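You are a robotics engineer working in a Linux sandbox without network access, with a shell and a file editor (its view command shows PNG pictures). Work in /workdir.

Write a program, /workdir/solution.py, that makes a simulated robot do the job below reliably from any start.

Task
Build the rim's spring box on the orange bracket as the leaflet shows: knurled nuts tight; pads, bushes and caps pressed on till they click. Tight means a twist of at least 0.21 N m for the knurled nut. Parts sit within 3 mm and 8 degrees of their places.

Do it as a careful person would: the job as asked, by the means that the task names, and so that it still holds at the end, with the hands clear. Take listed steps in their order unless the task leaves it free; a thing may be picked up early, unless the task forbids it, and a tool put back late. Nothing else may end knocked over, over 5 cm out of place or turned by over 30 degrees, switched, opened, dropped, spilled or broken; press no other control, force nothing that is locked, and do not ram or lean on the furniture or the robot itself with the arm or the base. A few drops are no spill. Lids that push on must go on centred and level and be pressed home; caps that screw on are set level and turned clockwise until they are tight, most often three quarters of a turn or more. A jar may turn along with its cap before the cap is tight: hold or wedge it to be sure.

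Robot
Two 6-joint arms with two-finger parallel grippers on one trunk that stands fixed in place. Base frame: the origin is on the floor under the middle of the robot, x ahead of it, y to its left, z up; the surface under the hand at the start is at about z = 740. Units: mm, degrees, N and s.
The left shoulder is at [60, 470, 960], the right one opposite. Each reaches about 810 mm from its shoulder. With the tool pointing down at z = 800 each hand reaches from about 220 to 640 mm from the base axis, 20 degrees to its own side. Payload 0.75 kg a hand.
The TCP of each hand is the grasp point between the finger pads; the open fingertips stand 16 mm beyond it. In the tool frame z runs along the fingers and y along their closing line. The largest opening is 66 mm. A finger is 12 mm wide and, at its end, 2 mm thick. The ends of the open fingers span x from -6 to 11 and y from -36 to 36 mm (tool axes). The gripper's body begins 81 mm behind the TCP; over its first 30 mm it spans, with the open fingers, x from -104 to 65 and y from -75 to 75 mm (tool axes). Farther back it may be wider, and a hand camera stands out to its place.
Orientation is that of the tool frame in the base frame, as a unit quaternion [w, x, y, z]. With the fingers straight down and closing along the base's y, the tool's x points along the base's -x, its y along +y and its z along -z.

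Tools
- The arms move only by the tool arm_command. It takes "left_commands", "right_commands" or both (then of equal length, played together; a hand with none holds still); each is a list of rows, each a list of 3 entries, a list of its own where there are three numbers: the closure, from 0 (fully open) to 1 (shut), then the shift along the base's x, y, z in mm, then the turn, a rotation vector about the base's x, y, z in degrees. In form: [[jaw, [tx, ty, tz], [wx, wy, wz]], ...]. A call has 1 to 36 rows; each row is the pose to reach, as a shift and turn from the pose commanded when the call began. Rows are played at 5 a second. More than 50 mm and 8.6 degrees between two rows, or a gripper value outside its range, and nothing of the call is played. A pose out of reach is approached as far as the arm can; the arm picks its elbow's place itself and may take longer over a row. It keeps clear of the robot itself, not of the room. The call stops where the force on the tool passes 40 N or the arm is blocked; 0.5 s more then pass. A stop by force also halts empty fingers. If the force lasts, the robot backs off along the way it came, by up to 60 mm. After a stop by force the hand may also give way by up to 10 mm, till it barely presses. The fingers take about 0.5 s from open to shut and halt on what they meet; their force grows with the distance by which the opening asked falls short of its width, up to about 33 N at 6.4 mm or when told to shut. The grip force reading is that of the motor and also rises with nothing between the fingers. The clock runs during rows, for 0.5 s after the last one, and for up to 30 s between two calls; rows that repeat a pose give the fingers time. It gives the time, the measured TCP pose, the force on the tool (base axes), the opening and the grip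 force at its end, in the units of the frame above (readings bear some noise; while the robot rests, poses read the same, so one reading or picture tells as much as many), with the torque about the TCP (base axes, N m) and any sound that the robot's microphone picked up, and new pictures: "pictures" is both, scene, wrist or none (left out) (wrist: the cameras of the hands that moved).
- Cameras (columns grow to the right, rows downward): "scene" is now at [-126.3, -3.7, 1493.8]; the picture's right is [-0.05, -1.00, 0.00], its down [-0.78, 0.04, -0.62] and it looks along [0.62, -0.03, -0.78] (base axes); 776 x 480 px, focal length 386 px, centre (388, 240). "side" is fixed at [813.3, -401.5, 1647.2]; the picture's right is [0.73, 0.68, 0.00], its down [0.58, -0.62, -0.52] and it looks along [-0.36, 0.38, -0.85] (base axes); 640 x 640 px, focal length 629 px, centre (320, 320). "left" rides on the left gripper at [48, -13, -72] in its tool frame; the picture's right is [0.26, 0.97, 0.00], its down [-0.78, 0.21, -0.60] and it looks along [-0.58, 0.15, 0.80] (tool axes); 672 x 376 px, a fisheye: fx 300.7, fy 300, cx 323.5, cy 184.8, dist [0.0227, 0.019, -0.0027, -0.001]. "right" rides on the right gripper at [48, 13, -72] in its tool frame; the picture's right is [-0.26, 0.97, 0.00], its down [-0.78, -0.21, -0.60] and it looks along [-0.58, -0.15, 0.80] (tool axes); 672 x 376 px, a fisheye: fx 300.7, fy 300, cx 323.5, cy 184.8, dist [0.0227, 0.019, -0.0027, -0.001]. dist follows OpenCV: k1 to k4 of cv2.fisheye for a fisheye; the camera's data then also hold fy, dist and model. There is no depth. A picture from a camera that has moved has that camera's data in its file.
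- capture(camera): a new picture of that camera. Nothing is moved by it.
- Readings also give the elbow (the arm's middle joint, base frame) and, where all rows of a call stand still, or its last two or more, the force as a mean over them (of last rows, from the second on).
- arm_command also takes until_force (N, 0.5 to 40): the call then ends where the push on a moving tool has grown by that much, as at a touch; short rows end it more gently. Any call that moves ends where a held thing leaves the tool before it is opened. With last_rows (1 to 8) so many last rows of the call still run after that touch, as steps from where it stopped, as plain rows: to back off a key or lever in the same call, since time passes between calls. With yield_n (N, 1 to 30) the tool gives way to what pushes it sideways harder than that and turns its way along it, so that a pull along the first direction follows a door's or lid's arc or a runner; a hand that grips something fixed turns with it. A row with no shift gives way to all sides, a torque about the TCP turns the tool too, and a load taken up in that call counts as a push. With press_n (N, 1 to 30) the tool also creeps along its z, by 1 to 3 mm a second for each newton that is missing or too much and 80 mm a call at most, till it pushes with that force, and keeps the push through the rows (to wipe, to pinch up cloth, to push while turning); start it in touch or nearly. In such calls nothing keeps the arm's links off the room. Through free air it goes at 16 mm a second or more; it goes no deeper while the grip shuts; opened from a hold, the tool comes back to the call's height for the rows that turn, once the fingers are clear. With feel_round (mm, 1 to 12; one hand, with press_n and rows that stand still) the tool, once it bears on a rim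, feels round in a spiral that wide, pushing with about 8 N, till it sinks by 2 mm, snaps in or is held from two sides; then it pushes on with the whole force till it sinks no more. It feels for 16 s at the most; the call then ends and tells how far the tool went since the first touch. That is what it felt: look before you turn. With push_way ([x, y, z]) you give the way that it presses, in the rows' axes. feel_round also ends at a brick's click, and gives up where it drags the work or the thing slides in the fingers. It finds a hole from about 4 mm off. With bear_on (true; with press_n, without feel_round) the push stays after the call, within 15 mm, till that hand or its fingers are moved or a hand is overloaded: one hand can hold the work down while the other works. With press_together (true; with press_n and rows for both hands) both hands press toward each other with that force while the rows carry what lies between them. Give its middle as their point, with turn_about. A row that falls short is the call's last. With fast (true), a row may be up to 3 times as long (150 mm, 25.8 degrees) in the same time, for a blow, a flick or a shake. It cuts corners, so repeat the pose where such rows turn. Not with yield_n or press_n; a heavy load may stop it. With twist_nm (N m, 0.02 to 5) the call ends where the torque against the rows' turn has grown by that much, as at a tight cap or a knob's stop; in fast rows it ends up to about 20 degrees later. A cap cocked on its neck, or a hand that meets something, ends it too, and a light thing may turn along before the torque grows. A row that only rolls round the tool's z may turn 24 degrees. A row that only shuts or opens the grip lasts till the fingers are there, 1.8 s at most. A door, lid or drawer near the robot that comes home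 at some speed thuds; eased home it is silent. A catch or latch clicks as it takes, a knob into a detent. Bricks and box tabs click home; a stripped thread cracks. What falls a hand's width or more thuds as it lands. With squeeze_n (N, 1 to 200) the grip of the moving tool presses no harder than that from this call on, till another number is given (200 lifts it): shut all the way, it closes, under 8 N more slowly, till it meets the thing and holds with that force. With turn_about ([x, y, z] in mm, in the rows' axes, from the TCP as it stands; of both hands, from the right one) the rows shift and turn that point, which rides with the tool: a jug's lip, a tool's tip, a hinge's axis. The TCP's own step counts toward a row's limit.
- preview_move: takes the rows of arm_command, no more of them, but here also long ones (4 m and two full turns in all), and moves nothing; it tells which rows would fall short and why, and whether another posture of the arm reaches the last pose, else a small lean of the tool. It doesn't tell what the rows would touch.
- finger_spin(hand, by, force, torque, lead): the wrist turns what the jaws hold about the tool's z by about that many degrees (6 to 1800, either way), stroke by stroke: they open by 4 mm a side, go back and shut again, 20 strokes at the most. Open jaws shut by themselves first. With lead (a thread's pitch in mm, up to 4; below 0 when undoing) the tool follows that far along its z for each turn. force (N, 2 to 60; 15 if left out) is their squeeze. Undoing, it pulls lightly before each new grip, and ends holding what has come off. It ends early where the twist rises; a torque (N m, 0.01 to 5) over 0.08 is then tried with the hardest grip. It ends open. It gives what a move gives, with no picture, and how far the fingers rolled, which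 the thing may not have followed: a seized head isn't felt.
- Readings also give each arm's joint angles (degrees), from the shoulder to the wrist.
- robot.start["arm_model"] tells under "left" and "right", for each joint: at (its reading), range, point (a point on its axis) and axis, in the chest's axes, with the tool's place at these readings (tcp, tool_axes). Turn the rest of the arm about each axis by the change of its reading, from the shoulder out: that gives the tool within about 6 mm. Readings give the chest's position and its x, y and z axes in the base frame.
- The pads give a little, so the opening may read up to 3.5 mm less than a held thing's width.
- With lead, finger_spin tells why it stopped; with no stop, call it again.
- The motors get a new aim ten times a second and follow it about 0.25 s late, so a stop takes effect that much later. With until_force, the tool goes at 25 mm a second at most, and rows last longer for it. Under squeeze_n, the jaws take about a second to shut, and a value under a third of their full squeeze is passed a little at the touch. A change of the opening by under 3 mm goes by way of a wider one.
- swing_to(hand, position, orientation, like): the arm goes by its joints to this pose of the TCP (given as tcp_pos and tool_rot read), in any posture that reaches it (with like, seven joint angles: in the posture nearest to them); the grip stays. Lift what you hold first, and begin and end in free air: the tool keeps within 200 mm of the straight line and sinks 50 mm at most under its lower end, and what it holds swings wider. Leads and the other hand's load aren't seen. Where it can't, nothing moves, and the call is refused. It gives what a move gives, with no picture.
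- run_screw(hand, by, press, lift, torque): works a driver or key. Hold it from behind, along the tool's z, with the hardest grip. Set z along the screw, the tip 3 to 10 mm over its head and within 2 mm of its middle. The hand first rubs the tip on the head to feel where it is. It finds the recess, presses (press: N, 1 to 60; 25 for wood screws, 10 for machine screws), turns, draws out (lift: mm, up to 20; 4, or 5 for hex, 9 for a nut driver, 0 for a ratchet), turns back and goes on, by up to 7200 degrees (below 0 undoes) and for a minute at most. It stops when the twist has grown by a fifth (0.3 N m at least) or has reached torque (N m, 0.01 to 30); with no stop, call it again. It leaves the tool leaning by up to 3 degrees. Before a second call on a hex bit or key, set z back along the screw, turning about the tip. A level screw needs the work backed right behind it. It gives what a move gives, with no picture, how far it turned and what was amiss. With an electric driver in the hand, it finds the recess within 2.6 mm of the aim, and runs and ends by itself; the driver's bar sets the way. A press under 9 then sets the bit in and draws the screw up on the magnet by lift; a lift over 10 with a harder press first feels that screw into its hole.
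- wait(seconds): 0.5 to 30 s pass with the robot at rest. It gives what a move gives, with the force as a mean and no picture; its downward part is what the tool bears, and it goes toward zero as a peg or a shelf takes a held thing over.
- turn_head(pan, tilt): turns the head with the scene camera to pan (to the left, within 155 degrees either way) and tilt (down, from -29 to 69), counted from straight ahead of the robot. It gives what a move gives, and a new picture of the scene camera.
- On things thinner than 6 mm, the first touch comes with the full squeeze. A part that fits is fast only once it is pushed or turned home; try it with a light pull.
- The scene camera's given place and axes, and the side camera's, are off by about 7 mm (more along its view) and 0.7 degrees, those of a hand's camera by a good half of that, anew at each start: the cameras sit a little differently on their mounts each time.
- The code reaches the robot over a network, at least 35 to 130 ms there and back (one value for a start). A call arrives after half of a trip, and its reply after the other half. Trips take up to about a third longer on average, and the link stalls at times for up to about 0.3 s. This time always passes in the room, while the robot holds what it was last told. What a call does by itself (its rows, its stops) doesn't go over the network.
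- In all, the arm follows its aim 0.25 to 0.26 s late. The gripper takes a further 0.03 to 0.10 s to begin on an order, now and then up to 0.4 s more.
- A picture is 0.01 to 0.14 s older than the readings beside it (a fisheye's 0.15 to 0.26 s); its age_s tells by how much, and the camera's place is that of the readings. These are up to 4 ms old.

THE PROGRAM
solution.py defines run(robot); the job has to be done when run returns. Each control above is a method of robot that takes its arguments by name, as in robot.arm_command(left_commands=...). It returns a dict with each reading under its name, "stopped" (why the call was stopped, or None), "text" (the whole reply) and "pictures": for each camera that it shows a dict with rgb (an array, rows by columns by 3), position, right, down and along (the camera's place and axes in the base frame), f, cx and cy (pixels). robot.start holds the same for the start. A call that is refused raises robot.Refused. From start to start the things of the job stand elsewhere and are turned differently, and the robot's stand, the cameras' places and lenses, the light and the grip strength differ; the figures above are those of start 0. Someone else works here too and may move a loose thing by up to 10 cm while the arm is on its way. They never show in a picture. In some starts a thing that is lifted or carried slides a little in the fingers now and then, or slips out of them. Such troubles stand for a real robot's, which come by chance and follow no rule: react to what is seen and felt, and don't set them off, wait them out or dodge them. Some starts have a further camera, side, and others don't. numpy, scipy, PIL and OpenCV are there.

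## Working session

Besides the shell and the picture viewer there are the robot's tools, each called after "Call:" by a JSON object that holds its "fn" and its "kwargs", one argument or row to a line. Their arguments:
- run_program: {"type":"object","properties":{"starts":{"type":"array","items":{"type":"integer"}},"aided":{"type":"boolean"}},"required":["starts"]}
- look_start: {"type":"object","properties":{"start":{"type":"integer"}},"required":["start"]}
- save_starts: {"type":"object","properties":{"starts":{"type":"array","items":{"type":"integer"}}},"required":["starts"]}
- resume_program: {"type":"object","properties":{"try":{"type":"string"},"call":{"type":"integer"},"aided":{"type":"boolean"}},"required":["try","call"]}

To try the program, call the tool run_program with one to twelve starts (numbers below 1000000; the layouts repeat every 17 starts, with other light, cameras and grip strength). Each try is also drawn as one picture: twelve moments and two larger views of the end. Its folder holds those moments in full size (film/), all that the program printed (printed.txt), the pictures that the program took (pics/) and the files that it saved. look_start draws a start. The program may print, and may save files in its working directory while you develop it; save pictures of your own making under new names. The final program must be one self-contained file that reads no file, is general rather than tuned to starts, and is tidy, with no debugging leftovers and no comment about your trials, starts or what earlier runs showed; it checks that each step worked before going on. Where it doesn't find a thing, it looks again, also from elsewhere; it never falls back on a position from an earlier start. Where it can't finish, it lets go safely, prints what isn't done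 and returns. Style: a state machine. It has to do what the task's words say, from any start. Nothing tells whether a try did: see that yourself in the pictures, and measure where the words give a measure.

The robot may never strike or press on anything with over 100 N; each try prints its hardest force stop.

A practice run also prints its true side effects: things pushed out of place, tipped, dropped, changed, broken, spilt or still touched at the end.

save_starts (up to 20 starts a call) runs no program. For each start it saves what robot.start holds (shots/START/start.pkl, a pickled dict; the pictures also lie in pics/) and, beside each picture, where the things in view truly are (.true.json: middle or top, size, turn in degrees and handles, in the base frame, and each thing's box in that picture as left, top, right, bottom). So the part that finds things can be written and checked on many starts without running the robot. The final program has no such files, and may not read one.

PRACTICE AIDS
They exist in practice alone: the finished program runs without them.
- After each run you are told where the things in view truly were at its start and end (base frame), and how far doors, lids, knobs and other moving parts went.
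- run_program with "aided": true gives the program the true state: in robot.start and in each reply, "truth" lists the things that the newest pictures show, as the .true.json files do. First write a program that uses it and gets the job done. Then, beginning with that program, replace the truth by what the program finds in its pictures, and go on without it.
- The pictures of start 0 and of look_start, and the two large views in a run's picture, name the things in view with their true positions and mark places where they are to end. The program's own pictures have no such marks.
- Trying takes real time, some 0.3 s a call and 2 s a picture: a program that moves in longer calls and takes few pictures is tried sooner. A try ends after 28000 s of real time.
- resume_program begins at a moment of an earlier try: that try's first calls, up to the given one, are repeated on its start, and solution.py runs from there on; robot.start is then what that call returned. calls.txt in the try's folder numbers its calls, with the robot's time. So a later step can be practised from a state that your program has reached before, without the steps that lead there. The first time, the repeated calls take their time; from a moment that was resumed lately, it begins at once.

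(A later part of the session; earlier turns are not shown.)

```bash
cd /workdir; ls; wc src/*; cat src/d_arm.py
```

```text
L
S
build.py
dev
final.py
lay.py
m.png
m1.png
m2.png
mont.py
pics
runs
shots
solution.py
src
src_043
src_044
src_045
start0
      0       0       0 src/__pycache__
    245    1055    8654 src/a_geometry.py
    215    1412   11530 src/b_vision.py
    200    1308    9804 src/c_kit.py
    372    2040   17565 src/d_arm.py
    221    1532   12461 src/e_world.py
    180    1290    9420 src/f_plans.py
    442    2739   23309 src/g_job.py
    310    1399   12375 src/h_steps.py
      7      89     472 src/head.txt
    253    1018   10617 src/i_machine.py
   2445   13882  116207 total
from c_kit import *  #dev

# ----------------------------------------------------------------------------
# Arms
# ----------------------------------------------------------------------------

FULL_STRETCH = 596.0
EASY_STRETCH = 585.0
CARRY_Z = TABLE_Z + STUD_TOP + 28
PARKING = {'left': (350.0, 350.0, 1000.0), 'right': (400.0, -350.0, 1000.0)}
# For each joint: by how many degrees its command must lead before it moves, by how many it
# may go in a row, and how soft it is beside the others.
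DEAD_BAND = np.array([0.08, 0.95, 0.5, 0.2, 0.25, 0.1])
STRIDE = np.array([5.0, 5.0, 7.0, 9.0, 9.0, 9.0])
SOFTNESS = np.array([1.0, 1.0, 1.0, 3.0, 3.0, 3.0])
SHOULDER = np.array([0.0, 1.0, 0.0, 0.0, 0.0, 0.0])
WRIST = np.array([0.0, 0.0, 0.0, 1.0, 1.0, 1.0])
ROLL = np.array([0.0, 0.0, 0.0, 0.0, 0.0, 1.0])


class Trouble(Exception):
    """A step did not work out."""


class Link:
    """The robot, its latest readings and whether it has heard a click."""

    def __init__(self, robot):
        self.robot = robot
        self.latest = robot.start
        self.clicked = False
        LINK[0] = self; self.calls = 0  #dev

    def call(self, control, **arguments):
        self.calls += 1  #dev
        try:
            reply = getattr(self.robot, control)(**arguments)
        except self.robot.Refused as refusal:
            raise Trouble(f'{control} was refused: {refusal}') from None
        if reply.get('truth'): TRUTH[0] = reply['truth']  #dev
        if 'time' in reply:
            self.latest = reply
        if said(reply).strip() and control != 'capture': log('SAID', said(reply))  #dev
        self.clicked |= bool(re.search('snap|click', str(reply.get('heard'))))
        return reply


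class Chain:
    """An arm's six joints, from the model that the robot gives."""

    def __init__(self, model, chest):
        self.used = np.linalg.norm(model['axis'], axis=1) > 0.5
        self.zero = np.array(model['at'])[self.used]
        self.points = np.array(model['point'])[self.used] + chest
        self.axes = unit(model['axis'])[self.used]
        axes = Rotation.from_matrix(np.transpose(model['tool_axes']))
        self.tool = frame(np.add(model['tcp'], chest), axes.as_matrix())

    def forward(self, angles, point=(0, 0, 0)):
        """The tool's pose, and how one of its points shifts and turns for a degree of each joint."""
        turns = Rotation.from_rotvec(self.axes * (angles - self.zero)[:, None], degrees=True).as_matrix()
        T, pivots, axes = np.eye(4), [], []
        for pivot, axis, R in zip(self.points, self.axes, turns):
            pivots.append(carry(T, pivot))
            axes.append(T[:3, :3] @ axis)
            T = T @ frame(pivot - R @ pivot, R)
        T = T @ self.tool
        return T, np.c_[np.radians(np.cross(axes, carry(T, point) - pivots)), axes].T

    def pose(self, angles):
        return self.forward(angles)[0]

    def solve(self, goal, angles):
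        """Joint angles, near those given, that put the tool at goal."""
        for _ in range(30):
            T, slopes = self.forward(angles)
            step = np.linalg.solve(slopes.T @ slopes + 0.01 * np.eye(6), slopes.T @ offset_of(goal, T))
            angles = angles + step * min(1, 15 / max(np.abs(step).max(), 1e-9))
            if np.abs(step).max() < 0.003:
                break
        return np.r_[angles[:5], wrap(angles[5])]


class Arm:
    """One arm, steered joint by joint in the frame of its own readings.

    Each joint's command leads its goal by the joint's dead band, in the way that it is to go,
    and by its sag, which is learnt from the moves through free air.
    """

    def __init__(self, link, side):
        self.link, self.side = link, side
        self.chain = Chain(link.latest['arm_model'][side], link.latest['chest position'])
        self.command = self.angles
        self.sag = np.zeros(6)
        self.opening = FULL_OPENING
        self.load = None

    def reading(self, name):
        return self.link.latest[f'{self.side}_{name}']

    @property
    def pose(self):
        w, x, y, z = self.reading('tool_rot')
        return frame(self.reading('tcp_pos'), Rotation.from_quat([x, y, z, w]).as_matrix())

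    @property
    def angles(self):
        return self.chain.solve(self.pose, np.array(self.reading('joint angles'))[self.chain.used])

    @property
    def gap(self):
        return self.reading('finger_gap')

    @property
    def jaw(self):
        return float(np.clip(1 - self.opening / FULL_OPENING, 0, 1))

    @property
    def parked(self):
        return length(self.pose[:3, 3] - PARKING[self.side]) < 30

    @property
    def holding(self):
        return self.load is not None and self.gap > max(self.load.kind.width - 4, 2)

    def within_reach(self, T, reach=FULL_STRETCH):
        """T, drawn in toward the shoulder if the arm is too short for it."""
        wrist = T[:3, 3] - HAND_LENGTH * T[:3, 2] - SHOULDERS[self.side]
        excess = length(wrist[:2]) - np.sqrt(max(reach ** 2 - wrist[2] ** 2, 0))
        return shifted(T, -max(excess, 0) * unit(wrist * [1, 1, 0]))

    def over(self, T):
        """An easy pose above T, in which the hand and its load pass over everything on the table."""
        tilt = rotvec(Rotation.align_vectors([-UP], [T[:3, 2]])[0].as_matrix())
        R = rot(*(unit(tilt) * max(length(tilt) - 28, 0))) @ T[:3, :3]
        points = [TIP, *(carry(self.load.pose, corners_of(self.load.kind.solids)) if self.load else [])]
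        height = max(T[2, 3], CARRY_Z - (points @ R[2]).min())
        return self.within_reach(frame((*T[:2, 3], height), R), EASY_STRETCH - 5)

    def play(self, commands, **options):
        """Send a row for each set of joint commands, and more where they lie far apart."""
        rows, last = [], self.command
        for command in commands:
            step = offset_of(self.chain.pose(command), self.chain.pose(last))
            count = int(max(length(step[:3]) / 46, length(step[3:]) / 8.2, *np.abs(command - last) / STRIDE)) + 1
            rows += list(np.linspace(last, command, count + 1)[1:])
            last = command
        while rows:
            count = 36 if np.ptp([row[5] for row in rows]) < 120 else 20
            batch, rows, start = rows[:count], rows[count:], self.chain.pose(self.command)
            steps = [offset_of(self.chain.pose(row), start).tolist() for row in batch]
            sent = {f'{self.side}_commands': [[self.jaw, step[:3], step[3:]] for step in steps]}
            reply = self.link.call('arm_command', **sent, **options)
            log('      play', len(batch), 'cmd', batch[-1], 'q', self.angles, 'sag', self.sag, round(stretch(self.side, self.pose)), self.reading('force'))  #dev
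            self.command = batch[-1]
            if reply['stopped']:
                self.command = self.angles + self.sag
                raise Trouble(f'the {self.side} arm was {reply["stopped"]}')
            if 'out of reach' in reply['text'] and np.abs(self.angles + self.sag - self.command).max() > 2.5:
                self.command = self.angles + self.sag
                raise Trouble(f'the {self.side} arm does not reach')

    def drive(self, path, learn):
        """Lead the joints through a list of angles; learn is the share of the miss put down to sag."""
        start = last = self.angles
        lead, commands, moved = self.command - start, [], np.zeros(6, bool)
        for angles in path:
            moving = np.abs(angles - last) > 0.004
            lead = np.where(moving, self.sag + DEAD_BAND * np.sign(angles - last), lead)
            commands.append(angles + lead)
            last, moved = angles, moved | moving
        taken_up = self.command + 0.85 * (commands[0] - path[0] + start - self.command)
        self.play([taken_up, taken_up + 0.3 * (commands[0] - taken_up), *commands, commands[-1]])
        self.sag = self.sag + learn * moved * np.clip(last - self.angles, -3, 3)

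    def move(self, *stops, pace=36.0, learn=1.0):
        """Go along straight lines through some poses, by at most pace mm a row."""
        last, path = self.pose, [self.angles]
        for stop in stops:
            step = offset_of(stop, last)
            count = int(max(length(step[:3]) / pace, length(step[3:]) / 7)) + 1
            for k in range(count):
                path.append(self.chain.solve(self.within_reach(between(last, stop, (k + 1) / count)), path[-1]))
            last = stop
        self.drive(path[1:], learn)

    def travel(self, goal):
        """Go up, over everything on the table, and come down on a pose."""
        first, last = self.over(self.pose), self.over(goal)
        halfway = self.chain.pose((self.angles + self.chain.solve(last, self.angles)) / 2)
        self.move(shifted(self.pose, (first - self.pose)[2, 3] / 2 * UP), first,
                  frame((first[:3, 3] + last[:3, 3]) / 2, halfway[:3, :3]),
                  last, shifted(goal, (last - goal)[2, 3] / 2 * UP), goal)

    def rise(self, height=40.0):
        self.move(shifted(self.pose, height * UP), pace=10)

    def park(self):
        if not self.parked:
            self.travel(frame(PARKING[self.side], pointing(0)))

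    def trim(self, goal, point, way):
        """Correct the miss of a point of the tool across a way, with the wrist alone.

        The wrist swings back and comes again, since a small step would not break it loose.
        """
        angles = self.angles
        miss = np.r_[carry(goal, point) - carry(self.pose, point), offset_of(goal, self.pose)[3:]]
        weights = block_diag(np.eye(3) - np.outer(way, way), 0.4 * np.eye(3))
        slopes = self.chain.forward(angles, point)[1] * WRIST
        target = angles + np.linalg.lstsq(weights @ slopes, weights @ miss, rcond=None)[0]
        command = target + self.sag + DEAD_BAND * WRIST
        self.play([command - 1.2 * WRIST, command, command])
        self.sag = self.sag + 0.5 * WRIST * (target - self.angles)

    def settle(self, goal, within, short, point=TIP, way=UP):
        """Bring a point of the tool to its goal, within so many mm across a way and short along it."""
        for attempt in range(9):
            miss = carry(self.pose, point) - carry(goal, point)
            across, along = length(np.cross(miss, way)), abs(miss @ way)
            tilt = length(offset_of(goal, self.pose)[3:])
            log('    settle', miss, round(across, 1), round(miss @ way, 1), 'tilt', round(tilt, 1))  #dev
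            ease = 1 + 0.07 * attempt
            if miss @ way > short + 2 and self.reading('force') @ way > 11:
                raise Trouble(f'the {self.side} hand has come down on something')
            if across > 6 or along > short * ease or tilt > 2.2 * ease:
                self.move(*[shifted(goal, 12 * way)] * bool(miss @ way < 10), goal, pace=5, learn=0.7)
            elif across > within * ease:
                self.trim(goal, point, way)
            else:
                return

    def arc(self, point):
        """The way that a point of the tool rises when the shoulder alone moves."""
        slope = self.chain.forward(self.angles, point)[1][:3] @ SHOULDER
        return unit(slope) * np.sign(slope[2])

    def dip(self, depth, point):
        """Lower a point of the tool by the shoulder alone, the surest way to go a few mm."""
        angles = self.angles
        change = -depth * SHOULDER / (self.chain.forward(angles, point)[1][2] @ SHOULDER)
        rest = angles + self.sag + DEAD_BAND * np.sign(change)
        self.play([rest + change * share for share in (-0.2, 0.33, 0.67, 1, 1)])

    def push(self, way, amount, point=TIP):
        """Push harder along a way, by so many mm of the arm's give; gives the force that way."""
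        slopes = way @ self.chain.forward(self.angles, point)[1][:3]
        change = amount * SOFTNESS * slopes / (SOFTNESS * slopes @ slopes)
        self.play([self.command + change * share for share in (0.33, 0.67, 1, 1)])
        return -way @ self.reading('force')

    def feel_round(self, way, force):
        """Push along a way and feel round in a spiral till the load sinks into its seat."""
        rows = {f'{self.side}_commands': [[1.0, [0, 0, 0], [0, 0, 0]]] * 3}
        self.link.call('arm_command', **rows, press_n=force, feel_round=4.5, push_way=way.tolist())
        self.command = self.angles + self.sag

    def roll(self, angle, pace=21.0, **options):
        """Turn the last joint alone to an angle, by pace degrees a row; gives why it stopped, if it did."""
        while abs(angle - self.command[5]) > 0.01:
            turn = float(np.clip(angle - self.command[5], -min(160, 30 * pace), min(160, 30 * pace)))
            axis = self.chain.forward(self.command)[1][3:] @ ROLL
            shares = [*np.linspace(0, 1, int(abs(turn) / pace) + 2)[1:], 1]
            rows = [[self.jaw, [0, 0, 0], (axis * turn * share).tolist()] for share in shares]
            stopped = self.link.call('arm_command', **{f'{self.side}_commands': rows}, **options)['stopped']
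            log('      roll', round(turn), 'q', self.angles, self.reading('torque'), self.reading('force'), self.gap)  #dev
            self.command = self.angles + self.sag if stopped else self.command + turn * ROLL
            if stopped:
                return stopped
        return None

    def true_up(self):
        """Learn the true axis of the commanded pose, so that a roll leaves the other joints at rest.

        The wrist's joints show how the tool sways in a half turn through free air.
        """
        self.travel(self.within_reach(frame(self.pose[:3, 3] * [1, 1, 0] + (CARRY_Z + 30) * UP, pointing(0)), 500))
        back = self.command[5]
        for end in (90, -90, 90):
            self.roll(-end)
            angles, first = self.angles, self.chain.pose(self.command)
            self.roll(end)
            sway, second = (self.angles - angles)[3:5], self.chain.pose(self.command)
            slopes = np.linalg.inv(self.chain.forward(self.command)[1])[3:5, 3:] @ (second - first)[:3, :2]
            tilt = np.linalg.solve(slopes, sway)
            command = self.chain.solve(second @ frame(R=rot(*tilt)), self.command)
            self.sag, self.command = self.sag + command - self.command, command
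            log('true up', sway, tilt.round(2).tolist(), self.sag)  #dev
            if length(sway) < 0.4:
                break
        self.roll(back)

    def relax(self):
        """Stay where the arm is, without pushing on anything."""
        self.play(list(np.linspace(self.command, self.angles + self.sag, 4)[1:]))

    def jaws(self, opening, rows=3, **options):
        self.opening = opening
        self.play([self.command] * rows, **options)


class Hand(Arm):
    """An arm with its camera, what it holds, and what it knows of where things are."""

    def __init__(self, link, side):
        super().__init__(link, side)
        data = link.latest['pictures'][side]
        self.gains = grey_gains(data['rgb'])
        self.told_mount = inv(Picture(data, self.gains).told) @ self.pose
        self.mount = self.told_mount
        self.skew = np.eye(3)
        self.offset = np.zeros(3)
        self.bearings = {}

    def photograph(self):
        return Picture(self.link.call('capture', camera=self.side)['pictures'][self.side], self.gains)

    def fingers_in_view(self):
        return placed(fingers(self.gap), self.mount)

    def in_view(self):
        """The fingers and what they hold, in the camera's frame."""
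        held = placed(self.load.kind.solids, self.mount @ self.load.pose) if self.load else []
        return self.fingers_in_view() + held

    def calibrate(self):
        """Find how the camera really sits, from the outline of the open fingers against the table."""
        for roll in (0, 40, -80):
            if roll:
                self.roll(self.command[5] + roll)
            if self.find_fingers(self.photograph()):
                return

    def find_fingers(self, picture):
        shape = fingers(FULL_OPENING)
        moves = [frame((x, y, z)) for x in range(-12, 13, 2) for y in range(-10, 11, 2) for z in range(-14, 15, 2)]
        guess, _ = best_guess(picture, shape[:2], self.told_mount, moves, placed(shape[2:], self.told_mount))
        fit = Fit(picture, shape[:2], guess, (5, 5, 5, 0.35, 0.35, 0.35), placed(shape[2:], guess),
                  reaches=(8, 6, 4, 3), step=1.0)
        self.mount = fit.pose
        log(self.side, 'mount', untwist(inv(self.told_mount) @ fit.pose), round(fit.share, 2), keep('cal', picture, [(shape, fit.pose)]))  #dev
        return fit.share > 0.75


class Bearing:
    """How one hand's readings relate to a site: where it stands, and how the tool is skewed there."""

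    def __init__(self, place, skew):
        self.place, self.skew, self.first = place, skew, None

    @property
    def known(self):
        return self.first is not None

    def local(self, read):
        return inv(self.place) @ frame(read[:3, 3], self.skew @ read[:3, :3])

    def read(self, local):
        T = self.place @ local
        T[..., :3, :3] = self.skew.T @ T[..., :3, :3]
        return T

    def learn(self, read, local):
        """Take in that the tool is at local while it reads as read."""
        whole = local[:3, :3] @ read[:3, :3].T
        turn = heading(self.skew) - heading(whole)
        trusted = not self.known and abs(wrap(turn - heading(self.place))) < 6
        level = rot(z=heading(self.place) if trusted else turn)
        self.skew = level @ whole
        self.place = frame(read[:3, 3] - level @ local[:3, 3], level)
        self.first = self.first if self.known else self.placewc: src/__pycache__: Is a directory
```

```bash
cd /workdir; cat src/g_job.py
```

```text
from f_plans import *  #dev

# ----------------------------------------------------------------------------
# Skills
# ----------------------------------------------------------------------------

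HEAD_ANGLES = [(0.0, 48.0), (-12.0, 56.0), (12.0, 42.0)]


class Missing(Trouble):
    """A part is not where it was thought to be."""


def squared(pose):
    """A part's pose in the tool's frame, once the fingers have turned it square to their faces."""
    nearest = pose[:3, np.argmax(np.abs(pose[1, :3]))]
    if abs(pose[1, 2]) < 0.7 and abs(nearest[1]) < 0.999:
        return pose
    turn = Rotation.align_vectors([[0, np.sign(nearest[1]), 0]], [nearest])[0].as_matrix()
    return frame(TIP - turn @ TIP, turn) @ pose


class Job:
    """What the two hands can do with the kit."""

    def __init__(self, robot):
        self.link = Link(robot)
        self.hands = {side: Hand(self.link, side) for side in SHOULDERS}
        self.world = World(self.link)

    def other(self, hand):
        return self.hands['left' if hand.side == 'right' else 'right']

    # Looking

    def survey(self):
        """Find all sites anew with the head, from other angles if need be; gives the picture."""
        for hand in self.hands.values():
            hand.park()
            hand.bearings.clear()
        for pan, tilt in HEAD_ANGLES:
            picture = self.world.head_picture(pan, tilt)
            missing = self.world.survey(picture)
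            if not missing:
                return picture
        raise Trouble(f'the {missing[0]} is not to be seen')

    def look(self, hand, site, doubt=3.0):
        picture = hand.photograph()
        seen = self.world.sight(hand, site, picture, doubt)
        if seen is None:
            raise Trouble(f'the {site} is not where it was')
        return picture, seen

    def viewpoint(self, hand, site, point, distance, turn=0.0):
        """A pose, clear of everything, from which the hand sees a point of a site between its open fingers."""
        bearing, things = self.world.bearing(hand, site), self.world.around(site)
        target, body = carry(bearing.place, point), gripper_points(hand.side, FULL_OPENING)
        heading_out = rot(z=outward(hand.side, target))
        for more in (0, 20, 40, 70, 110):
            spot = (-5 if distance > 100 else -25, 0, distance + more)
            views = [tool_at(target, heading_out @ rot(y=-lean) @ pointing(turn), spot) for lean in range(0, 46, 5)]
            view = next((view for view in views if stretch(hand.side, view) < EASY_STRETCH), views[-1])
            if clearance(things, carry(bearing.local(view), body)) > 18:
                break
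        return view

    def get_bearing(self, hand, site, point):
        """Have a first look at a site from well above, if this hand has not seen it yet."""
        bearing = self.world.bearing(hand, site)
        if not bearing.known and site != 'table':
            hand.travel(self.viewpoint(hand, site, point, 115))
            self.look(hand, site, 30)
        return bearing

    def rehearse(self, hand, tool):
        """Look at the bracket with the open hand from a pose in which a load will hide much of it."""
        hand.opening = FULL_OPENING
        bearing = self.get_bearing(hand, 'bracket', HINGE)
        hand.travel(bearing.read(tool))
        self.look(hand, 'bracket', 8)

    def inspect(self, hand, part, seat, span):
        """How far along its axis, within a span, a part sits from its seat; None if it is not there."""
        picture, seen = self.look(hand, 'bracket', 8)
        hiders = hand.in_view() + placed(self.world.solids('bracket', part), seen)
        half, guess = np.ptp(span) / 2, seen @ seat @ frame(np.mean(span) * UP)
        found, fit = find_part(picture, part.kind.face, frame(), guess, hiders, (1.5, 1.5, half, 0, 0, 0), (0.7, 0.7, half, 1, 1, 1))
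        log('INSPECT', part.name, untwist(inv(seen @ seat) @ found), round(fit.share, 2), round(fit.cover, 2), truth(part.name))  #dev
        if part.name == 'spring' and fit.share < 0.5:
            return CUP_RIM if fit.cover > 0.75 else None
        return (inv(seen @ seat) @ found)[2, 3] if fit.share > 0.4 and fit.cover > 0.4 else None

    def look_for(self, hand, part, point, distance, turn=0.0):
        """Look round a point of the table for a part; gives finds as (score, site, pose), best first."""
        world = self.world
        hand.opening = FULL_OPENING
        hand.travel(self.viewpoint(hand, 'table', point, distance, turn))
        picture = hand.photograph()
        away = {site: clearance(world.solids(site)[:1], carry(world.seen_from(site, 'table'), [point]))
                for site in world.places if site != 'table' and world.solids(site)}
        if min(away.values()) < 130:
            world.sight(hand, min(away, key=away.get), picture, 8)
        views = {site: world.expect(hand, site) for site in (*away, 'table')}
        scene = hand.in_view() + world.scene(views)
        finds = []
        for _, site, foot in world.leads(picture, views, scene, part.kind):
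            if distance > 100 or length(carry(world.seen_from('table', site), foot) - point) < 25 + part.kind.height / 2:
                score, pose = identify(picture, part.kind, views[site] @ frame(foot), scene)
                finds.append((score, site, inv(views[site]) @ pose))
        finds.sort(key=lambda find: -find[0])
        log('LOOK FOR', part.name, np.array(point), distance, [(round(s, 2), site, world.on_table(site, p, part).round().tolist(), p[:3, 2].round(1).tolist()) for s, site, p in finds], truth(part.name), keep('hunt', picture, [(part.kind.solids, views[site] @ p, scene) for _, site, p in finds], views=views, scene=scene, name=part.name, places=world.places.copy(), floors={s: world.floors(s) for s in views if s != 'table'}))  #dev
        return finds

    def confirm(self, part, site, pose):
        """Look closely at a find, along its axis if it lies; gives whether it is the part, and notes where."""
        for _ in range(2):
            point = self.world.on_table(site, pose, part)
            hand, turn = self.nearer_hand(point), 0.0
            axis = self.world.seen_from('table', site)[:3, :3] @ pose[:3, 2]
            if abs(axis[2]) < 0.5:
                turn = wrap(2 * (np.degrees(np.arctan2(axis[1], axis[0])) - outward(hand.side, point))) / 2
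            finds = self.look_for(hand, part, point, 60 + 0.25 * part.kind.height, turn)
            if not finds or finds[0][0] < 0.55:
                return False
            _, site, pose = finds[0]
            if abs(pose[2, 2]) > 0.5:
                break
        part.site, part.pose, part.strayed = site, pose, True
        return True

    def nearer_hand(self, point):
        """The hand on a point's side of the table, with the other one out of its way."""
        hand = self.hands['left' if point[1] > 0 else 'right']
        self.other(hand).park()
        return hand

    def still_there(self, part):
        """Whether a part lies just where it is thought to."""
        point = self.world.on_table(part.site, part.pose, part)
        hand = self.nearer_hand(point)
        hand.opening = FULL_OPENING
        hand.travel(self.viewpoint(hand, 'table', point, 60 + 0.25 * part.kind.height))
        try:
            return self.locate(hand, part, part.kind.tumbling_holds()[0], True) > 0.6
        except Trouble:
            return False

    def hunt(self, part, last):
        """Look for a stray part: where the head sees something like it, round its last place, then all over."""
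        world, picture = self.world, self.survey()
        views = {site: inv(picture.told) @ place for site, place in world.places.items()}
        scene = world.scene(views) + [placed([HAND_BULK], inv(picture.told) @ hand.pose)[0] for hand in self.hands.values()]
        leads = [(score, carry(world.seen_from('table', site), foot))
                 for score, site, foot in world.leads(picture, views, scene, part.kind)]
        leads.sort(key=lambda lead: length(lead[1] - last) / 800 - lead[0])
        log('HUNT', part.name, last, [(round(float(s), 2), p.round().tolist()) for s, p in leads], keep('head', picture, [], views=views, scene=world.scene(views), name=part.name, places=world.places.copy(), floors={s: world.floors(s) for s in views if s != 'table'}))  #dev
        points = [point for _, point in leads[:1]] + [last] + [point for _, point in leads[1:]]
        points += [np.array([x, y, 0.0]) for y in (-220, -1, 220) for x in (330, 560)]
        for k, point in enumerate(points):
            if all(length(point - earlier) > 40 for earlier in points[:k]):
                finds = self.look_for(self.nearer_hand(point), part, point, 125)
                if any(self.confirm(part, site, pose) for score, site, pose in finds[:2] if score > 0.4):
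                    return True
        return False

    # Moving the bracket

    def bracket_places(self):
        """Where the bracket stands by what each hand has seen of it since the survey."""
        bearings = [hand.bearings.get('bracket') for hand in self.hands.values()]
        return [self.world.places['bracket'] @ inv(bearing.first) @ bearing.place
                for bearing in bearings if bearing and bearing.known]

    def drag(self, goal):
        """Take the bracket by a lug, at its corner once the hinge is in the way, and slide it to a spot (x, y, heading)."""
        world, place = self.world, self.world.places['bracket']
        x, z, opening = (-35.5, 31, 20) if world.part('rocker').fitted else (-50, 27, 36)
        grips = [(self.hands[side], tool_at((x, 52 * way, z), pointing(0, lean)))
                 for lean in range(0, 50, 3) for side, way in (('left', 1), ('right', -1))]
        hand, grip = next((pair for pair in grips if stretch(pair[0].side, place @ pair[1]) < EASY_STRETCH), grips[-1])
        log('drag', hand.side, rotvec(grip[:3, :3] @ pointing(0).T))  #dev
        bearing = world.bearing(hand, 'bracket')
        hand.opening = 36
        hand.travel(bearing.read(shifted(grip, (-20, 0, 85))))
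        self.look(hand, 'bracket', 30)
        hand.move(bearing.read(shifted(grip, (0, 0, 38))))
        self.look(hand, 'bracket')
        hand.opening = opening
        hand.move(bearing.read(grip), pace=6)
        hand.settle(bearing.read(grip), 2.0, 2.0)
        hand.jaws(0, squeeze_n=200)
        log('gap', hand.gap)  #dev
        self.look(hand, 'bracket')
        hand.offset = bearing.place[:3, 3] - place[:3, 3]
        body = gripper_points(hand.side, opening)
        path = [p for p in slide_path(world, goal) if clearance(ROOM[1:], carry(p @ grip, body)) > 14]
        held, sag = inv(bearing.place) @ hand.pose, hand.sag
        for want in path + path[-1:]:
            want = shifted(want, hand.offset)
            now = hand.pose @ inv(held)
            level = frame(now[:3, 3] * [1, 1, 0] + bearing.place[2, 3] * UP, rot(z=heading(now)))
            hand.move(want @ inv(bearing.place) @ level @ held, pace=8, learn=0.5)
            now = hand.pose @ inv(held)
            bearing.place = frame(now[:3, 3], rot(z=heading(now)))
            self.look(hand, 'bracket', 8)
            log('lag', want[:2, 3], offset_of(want, bearing.place), 'sag', hand.sag - sag)  #dev
        hand.sag = sag
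        hand.relax()
        hand.jaws(opening)
        hand.rise(30)

    # Taking a part

    def locate(self, hand, part, hold, first):
        """Look at a part from the hand that is about to take it, and correct its place; gives how well it fits."""
        picture, seen = self.look(hand, part.site, 8 if first else 3)
        if part.site == part.name:
            return 1.0
        pivot = inv(part.pose) @ frame(carry(part.pose @ hold, TIP))
        hiders = hand.in_view() + placed(self.world.solids(part.site, part), seen)
        turn = 2.0 if abs(part.pose[2, 2]) < 0.5 else 0.0
        doubt, slack = (6, 6, 0, 0, 0, 0), (4, 4, 0.3, turn / 2, turn / 2, turn)
        if part.strayed:
            slack = (20, 20, 2 if part.site == 'table' else 0.5, turn / 4, turn / 4, 4 * turn)
            doubt = (27 if part.site == 'table' else 9,) * 2 + (0, 0, 0, 3 * turn) if first else doubt
        found, fit = find_part(picture, part.kind.solids, pivot, seen @ part.pose, hiders, doubt, slack)
        if fit.share < 0.45 or fit.cover < 0.2:
            raise Missing(f'the {part.name} is not where it was')
        part.pose = inv(seen) @ found
        return fit.share

    def pick(self, hand, part, hold):
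        """Take a part in a hold, and measure how it sits in the fingers."""
        world, site, width = self.world, part.site, part.kind.width
        hand.opening = width + (14 if part.strayed else 22)
        bearing = self.get_bearing(hand, site, carry(part.pose @ hold, TIP))
        hand.travel(bearing.read(part.pose @ hold @ frame(-42 * UP)))
        self.locate(hand, part, hold, True)
        hand.move(bearing.read(part.pose @ hold @ frame(-24 * UP)), pace=6)
        self.locate(hand, part, hold, False)
        by_touch = part.strayed and part.name == 'washer'
        goal = bearing.read(shifted(part.pose @ hold, 4 * by_touch * UP))
        hand.move(goal, pace=6, learn=0.7)
        hand.settle(goal, 1.2, 1.4)
        if by_touch:
            hand.dip(8, TIP)
        hand.jaws(0, rows=5, squeeze_n=30)
        log('gap', hand.gap, hand.reading('gripper_force'))  #dev
        if not max(width - 4, 2) < hand.gap < width + (3 if part.kind.is_round else 10):
            raise Missing(f'the {part.name} was missed')
        lying, part.site, part.strayed, hand.load = part.pose, hand.side, False, part

        def take_over():
            off = carry(inv(bearing.local(hand.pose)) @ lying @ hold, TIP) - TIP
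            part.pose = frame(off * [1, 0, 1]) @ squared(inv(hold))
            log('  off', off)  #dev

        take_over()
        if site != part.name:
            picture = hand.photograph()
            if part.name != 'pin' and world.sight(hand, site, picture) is not None:
                take_over()
            self.weigh_up(hand, picture, 0.5)

    def tow(self, hand):
        """Slide the held rocker toward the shoulder, which cannot lift it at a long reach."""
        bearing, sag = hand.bearings['rocker'], hand.sag
        offset = bearing.place @ inv(self.world.places['rocker'])
        for place in tow_path(self.world):
            bearing.place = offset @ place
            tools = [bearing.read(hold) for hold, _ in FIN_HOLDS]
            want = next((T for T in tools if stretch(hand.side, T) < EASY_STRETCH), tools[-1])
            hand.move(want, pace=8, learn=0.3)
            hand.sag = np.clip(hand.sag, sag - 0.8, sag + 0.8)
            log('tow', place[:2, 3], offset_of(want, hand.pose), hand.sag - sag, hand.reading('force'))  #dev
        hand.load.pose = inv(FIN_HOLDS[0][0])
        for _ in range(2):
            hand.move(shifted(want, 40 * UP), pace=8)
        self.weigh_up(hand, hand.photograph(), 4.0)

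    def weigh_up(self, hand, picture, slip):
        """Measure how the part sits in the fingers; slip is how far it may have slid in them."""
        part = hand.load
        if not hand.holding:
            raise Trouble(f'the {part.name} has left the fingers')
        pivot = inv(part.pose) @ frame(TIP - [0, 0, 4])
        long = part.name in ('rocker', 'pin')
        swing = 2 * slip if part.name == 'rocker' else 0
        slack = (1 + slip, 0.2 + swing / 5, slip, 0.3 + swing, slip * (0.6 if part.name == 'pin' else 1), 0.3 + 0.5 * long)
        search = (3 + slip, 0, 1.5 + slip, swing, 2 * slip * long, 0)
        down = unit(hand.pose[2, :3] * [-1, 0, -1])
        slides = range(6, 31 if part.name in ('spring', 'rocker') else 7, 6)
        trials = [(0, (0,) * 6), (0, search)] + [(slid, search) for slid in slides if slip >= 2]
        best, pose = 0.35, part.pose
        for slid, doubt in trials:
            guess = hand.mount @ shifted(part.pose, slid * down)
            found, fit = find_part(picture, part.kind.solids, pivot, guess, hand.fingers_in_view(), doubt, slack)
            if fit.share > best + 0.1 * bool(slid):
                best, pose = fit.share + 0.08, inv(hand.mount) @ found
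            if best > 0.8:
                break
        log('  in hand', part.name, untwist(pose @ inv(part.pose)), round(best - 0.08, 2))  #dev
        part.pose = pose

    # Bringing a part to its seat

    def tool_for(self, hand, seat, rise=0.0):
        """The tool's reading that has the held part so far along its axis from a seat."""
        return self.world.bearing(hand, 'bracket').read(seat @ frame(rise * UP) @ inv(hand.load.pose))

    def off_seat(self, hand, seat):
        """Where the held part is in its seat's frame, by the readings."""
        return inv(seat) @ self.world.bearing(hand, 'bracket').local(hand.pose) @ hand.load.pose

    def axis(self, hand, seat):
        return self.world.bearing(hand, 'bracket').place[:3, :3] @ seat[:3, 2]

    def view(self, hand, doubt=3.0, slip=0.3):
        hidden = hand.load.name == 'rocker'
        self.weigh_up(hand, hand.photograph() if hidden else self.look(hand, 'bracket', doubt)[0], slip)

    def look_round_load(self, hand, seat, rise):
        """Find the bracket from both sides, for a load that hides it from straight above."""
        bearing, seen = self.world.bearing(hand, 'bracket'), []
        for go, aside in ((hand.travel, (75, 45, 0)), (hand.move, (-80, 5, 0))):
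            go(self.tool_for(hand, frame(aside) @ seat, rise + 25))
            self.weigh_up(hand, self.look(hand, 'bracket', 8 if bearing.known else 30)[0], 2.0)
            seen.append((bearing.place, frame(R=bearing.skew)))
            log('bearing', bearing.place[:3, 3], heading(bearing.place), rotvec(bearing.skew))  #dev
        bearing.place, skew = (between(first, second, 0.5) for first, second in zip(*seen))
        bearing.skew = skew[:3, :3]
        hand.move(self.tool_for(hand, seat, rise + 25))

    def carry_to(self, hand, seat, rise):
        """Bring the held part near the start of its way to the seat; gives the seat, turned to suit the hand."""
        world, part = self.world, hand.load
        seat, cost = best_approach(world, hand, 'bracket', part, seat, inv(part.pose), rise)
        log('place', rotvec((seat @ inv(part.pose))[:3, :3] @ pointing(0).T), round(cost, 0))  #dev
        known = world.bearing(hand, 'bracket').known
        if part.name == 'rocker':
            self.look_round_load(hand, seat, rise)
        else:
            hand.travel(shifted(self.tool_for(hand, seat, rise + 12 * np.sign(rise)), (15 if known else 30) * UP))
            self.view(hand, 8 if known else 30, 2.0)
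        return seat

    def line_up(self, hand, seat, rise, nose):
        """Set the held part's nose just before the entry, on the line along which it will be fed."""
        for gap, within in ((10, 2.0), (7, 0.6), (7, 0.7), (7, 0.9)):
            point = carry(hand.load.pose, nose * UP)
            way = hand.arc(point) if seat[2, 2] > 0.9 else self.axis(hand, seat) * np.sign(rise)
            hand.settle(shifted(self.tool_for(hand, seat, rise), gap * way), within, 0.45 * gap, point, way)
            self.view(hand)
            point = carry(hand.load.pose, nose * UP)
            miss = carry(hand.pose, point) - carry(self.tool_for(hand, seat, rise), point)
            log('line up', round(length(np.cross(miss, way)), 1), round(miss @ way, 1), rotvec(self.off_seat(hand, seat)[:3, :3]))  #dev
            if length(np.cross(miss, way)) < 0.8:
                break

    def feed(self, hand, seat, rise):
        """Move the held part along its axis to so far from the seat; gives where it got to."""
        hand.move(self.tool_for(hand, seat, rise), pace=5, learn=0)
        off = self.off_seat(hand, seat)
        log('feed', round(rise, 1), off[:3, 3], rotvec(off[:3, :3]), hand.reading('force'))  #dev
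        return off[2, 3]

    def push(self, hand, seat, rise, amount):
        force = hand.push(-np.sign(rise) * self.axis(hand, seat), amount, hand.load.pose[:3, 3])
        off = self.off_seat(hand, seat)  #dev
        log('push', amount, round(force, 1), off[:3, 3], rotvec(off[:3, :3]), hand.reading('force'))  #dev
        return force

    def engage(self, hand, seat, rise, nose):
        """Get the held part past the entry of its seat."""
        out = np.sign(rise)

        def entered():
            return (rise - self.off_seat(hand, seat)[2, 3]) * out > 2.5 or self.link.clicked

        for _ in range(4):
            self.line_up(hand, seat, rise, nose)
            if seat[2, 2] > 0.9:
                hand.dip(self.off_seat(hand, seat)[2, 3] - rise + 4, hand.load.pose[:3, 3])
                log('dip', self.off_seat(hand, seat)[:3, 3], hand.reading('force'))  #dev
            else:
                self.feed(hand, seat, rise - 4.5 * out)
            if not entered():
                self.push(hand, seat, rise, 5)
            if not entered():
                log('MISSED at', self.off_seat(hand, seat)[:3, 3])  #dev
                hand.feel_round(-out * self.axis(hand, seat), 6)
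                log('felt', self.off_seat(hand, seat)[:3, 3])  #dev
                self.view(hand, 8, 1.0)
            if entered():
                return
            hand.relax()
            self.feed(hand, seat, rise + 14 * out)
        raise Trouble(f'the {hand.load.name} does not go on')

    def slide(self, hand, seat, end):
        """Lead the engaged part on to so far from the seat, or till it sticks."""
        at = self.off_seat(hand, seat)[2, 3]
        way = np.sign(end - at)
        for stop in np.linspace(at, end, int(abs(end - at) / 22) + 2)[1:]:
            if (stop - self.feed(hand, seat, stop)) * way > 7:
                break

    def withdraw(self, hand, seat, rise):
        """Lead the held part back out of its seat, if it is in there."""
        off = self.off_seat(hand, seat)[:3, 3]
        if length(off[:2]) < 8 and (off[2] - rise) * np.sign(rise) < 5:
            self.slide(hand, seat, rise + 14 * np.sign(rise))

    # Letting go

    def let_go(self, hand, pose, site='bracket', room=9):
        part = hand.load
        hand.relax()
        hand.jaws(part.kind.width + room, squeeze_n=200)
        part.site, part.pose, hand.load = site, pose, None

    def lay_down(self, hand, berths, hold=None):
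        """Put the held part on the table, in the handiest of some poses there."""
        part = hand.load
        hold = inv(part.pose) if hold is None else hold
        berth, _ = min((best_approach(self.world, hand, 'table', part, berth, hold) for berth in berths),
                       key=lambda option: option[1])
        tool = self.world.bearing(hand, 'table').read(berth @ hold)
        hand.travel(shifted(tool, 30 * UP))
        hand.settle(shifted(tool, 12 * UP), 5, 3)
        hand.dip(hand.pose[2, 3] - tool[2, 3] + 5, TIP)
        log('laid', offset_of(hand.pose, tool), hand.reading('force'))  #dev
        self.let_go(hand, berth, 'table')
        part.strayed = True
        hand.move(hand.pose @ frame(-40 * UP), pace=8)

    def come_clear(self, hand):
        """Open an empty hand a little and lift it off whatever it is at."""
        if not hand.parked:
            hand.jaws(min(hand.gap + 14, FULL_OPENING), squeeze_n=200)
            hand.rise()
```

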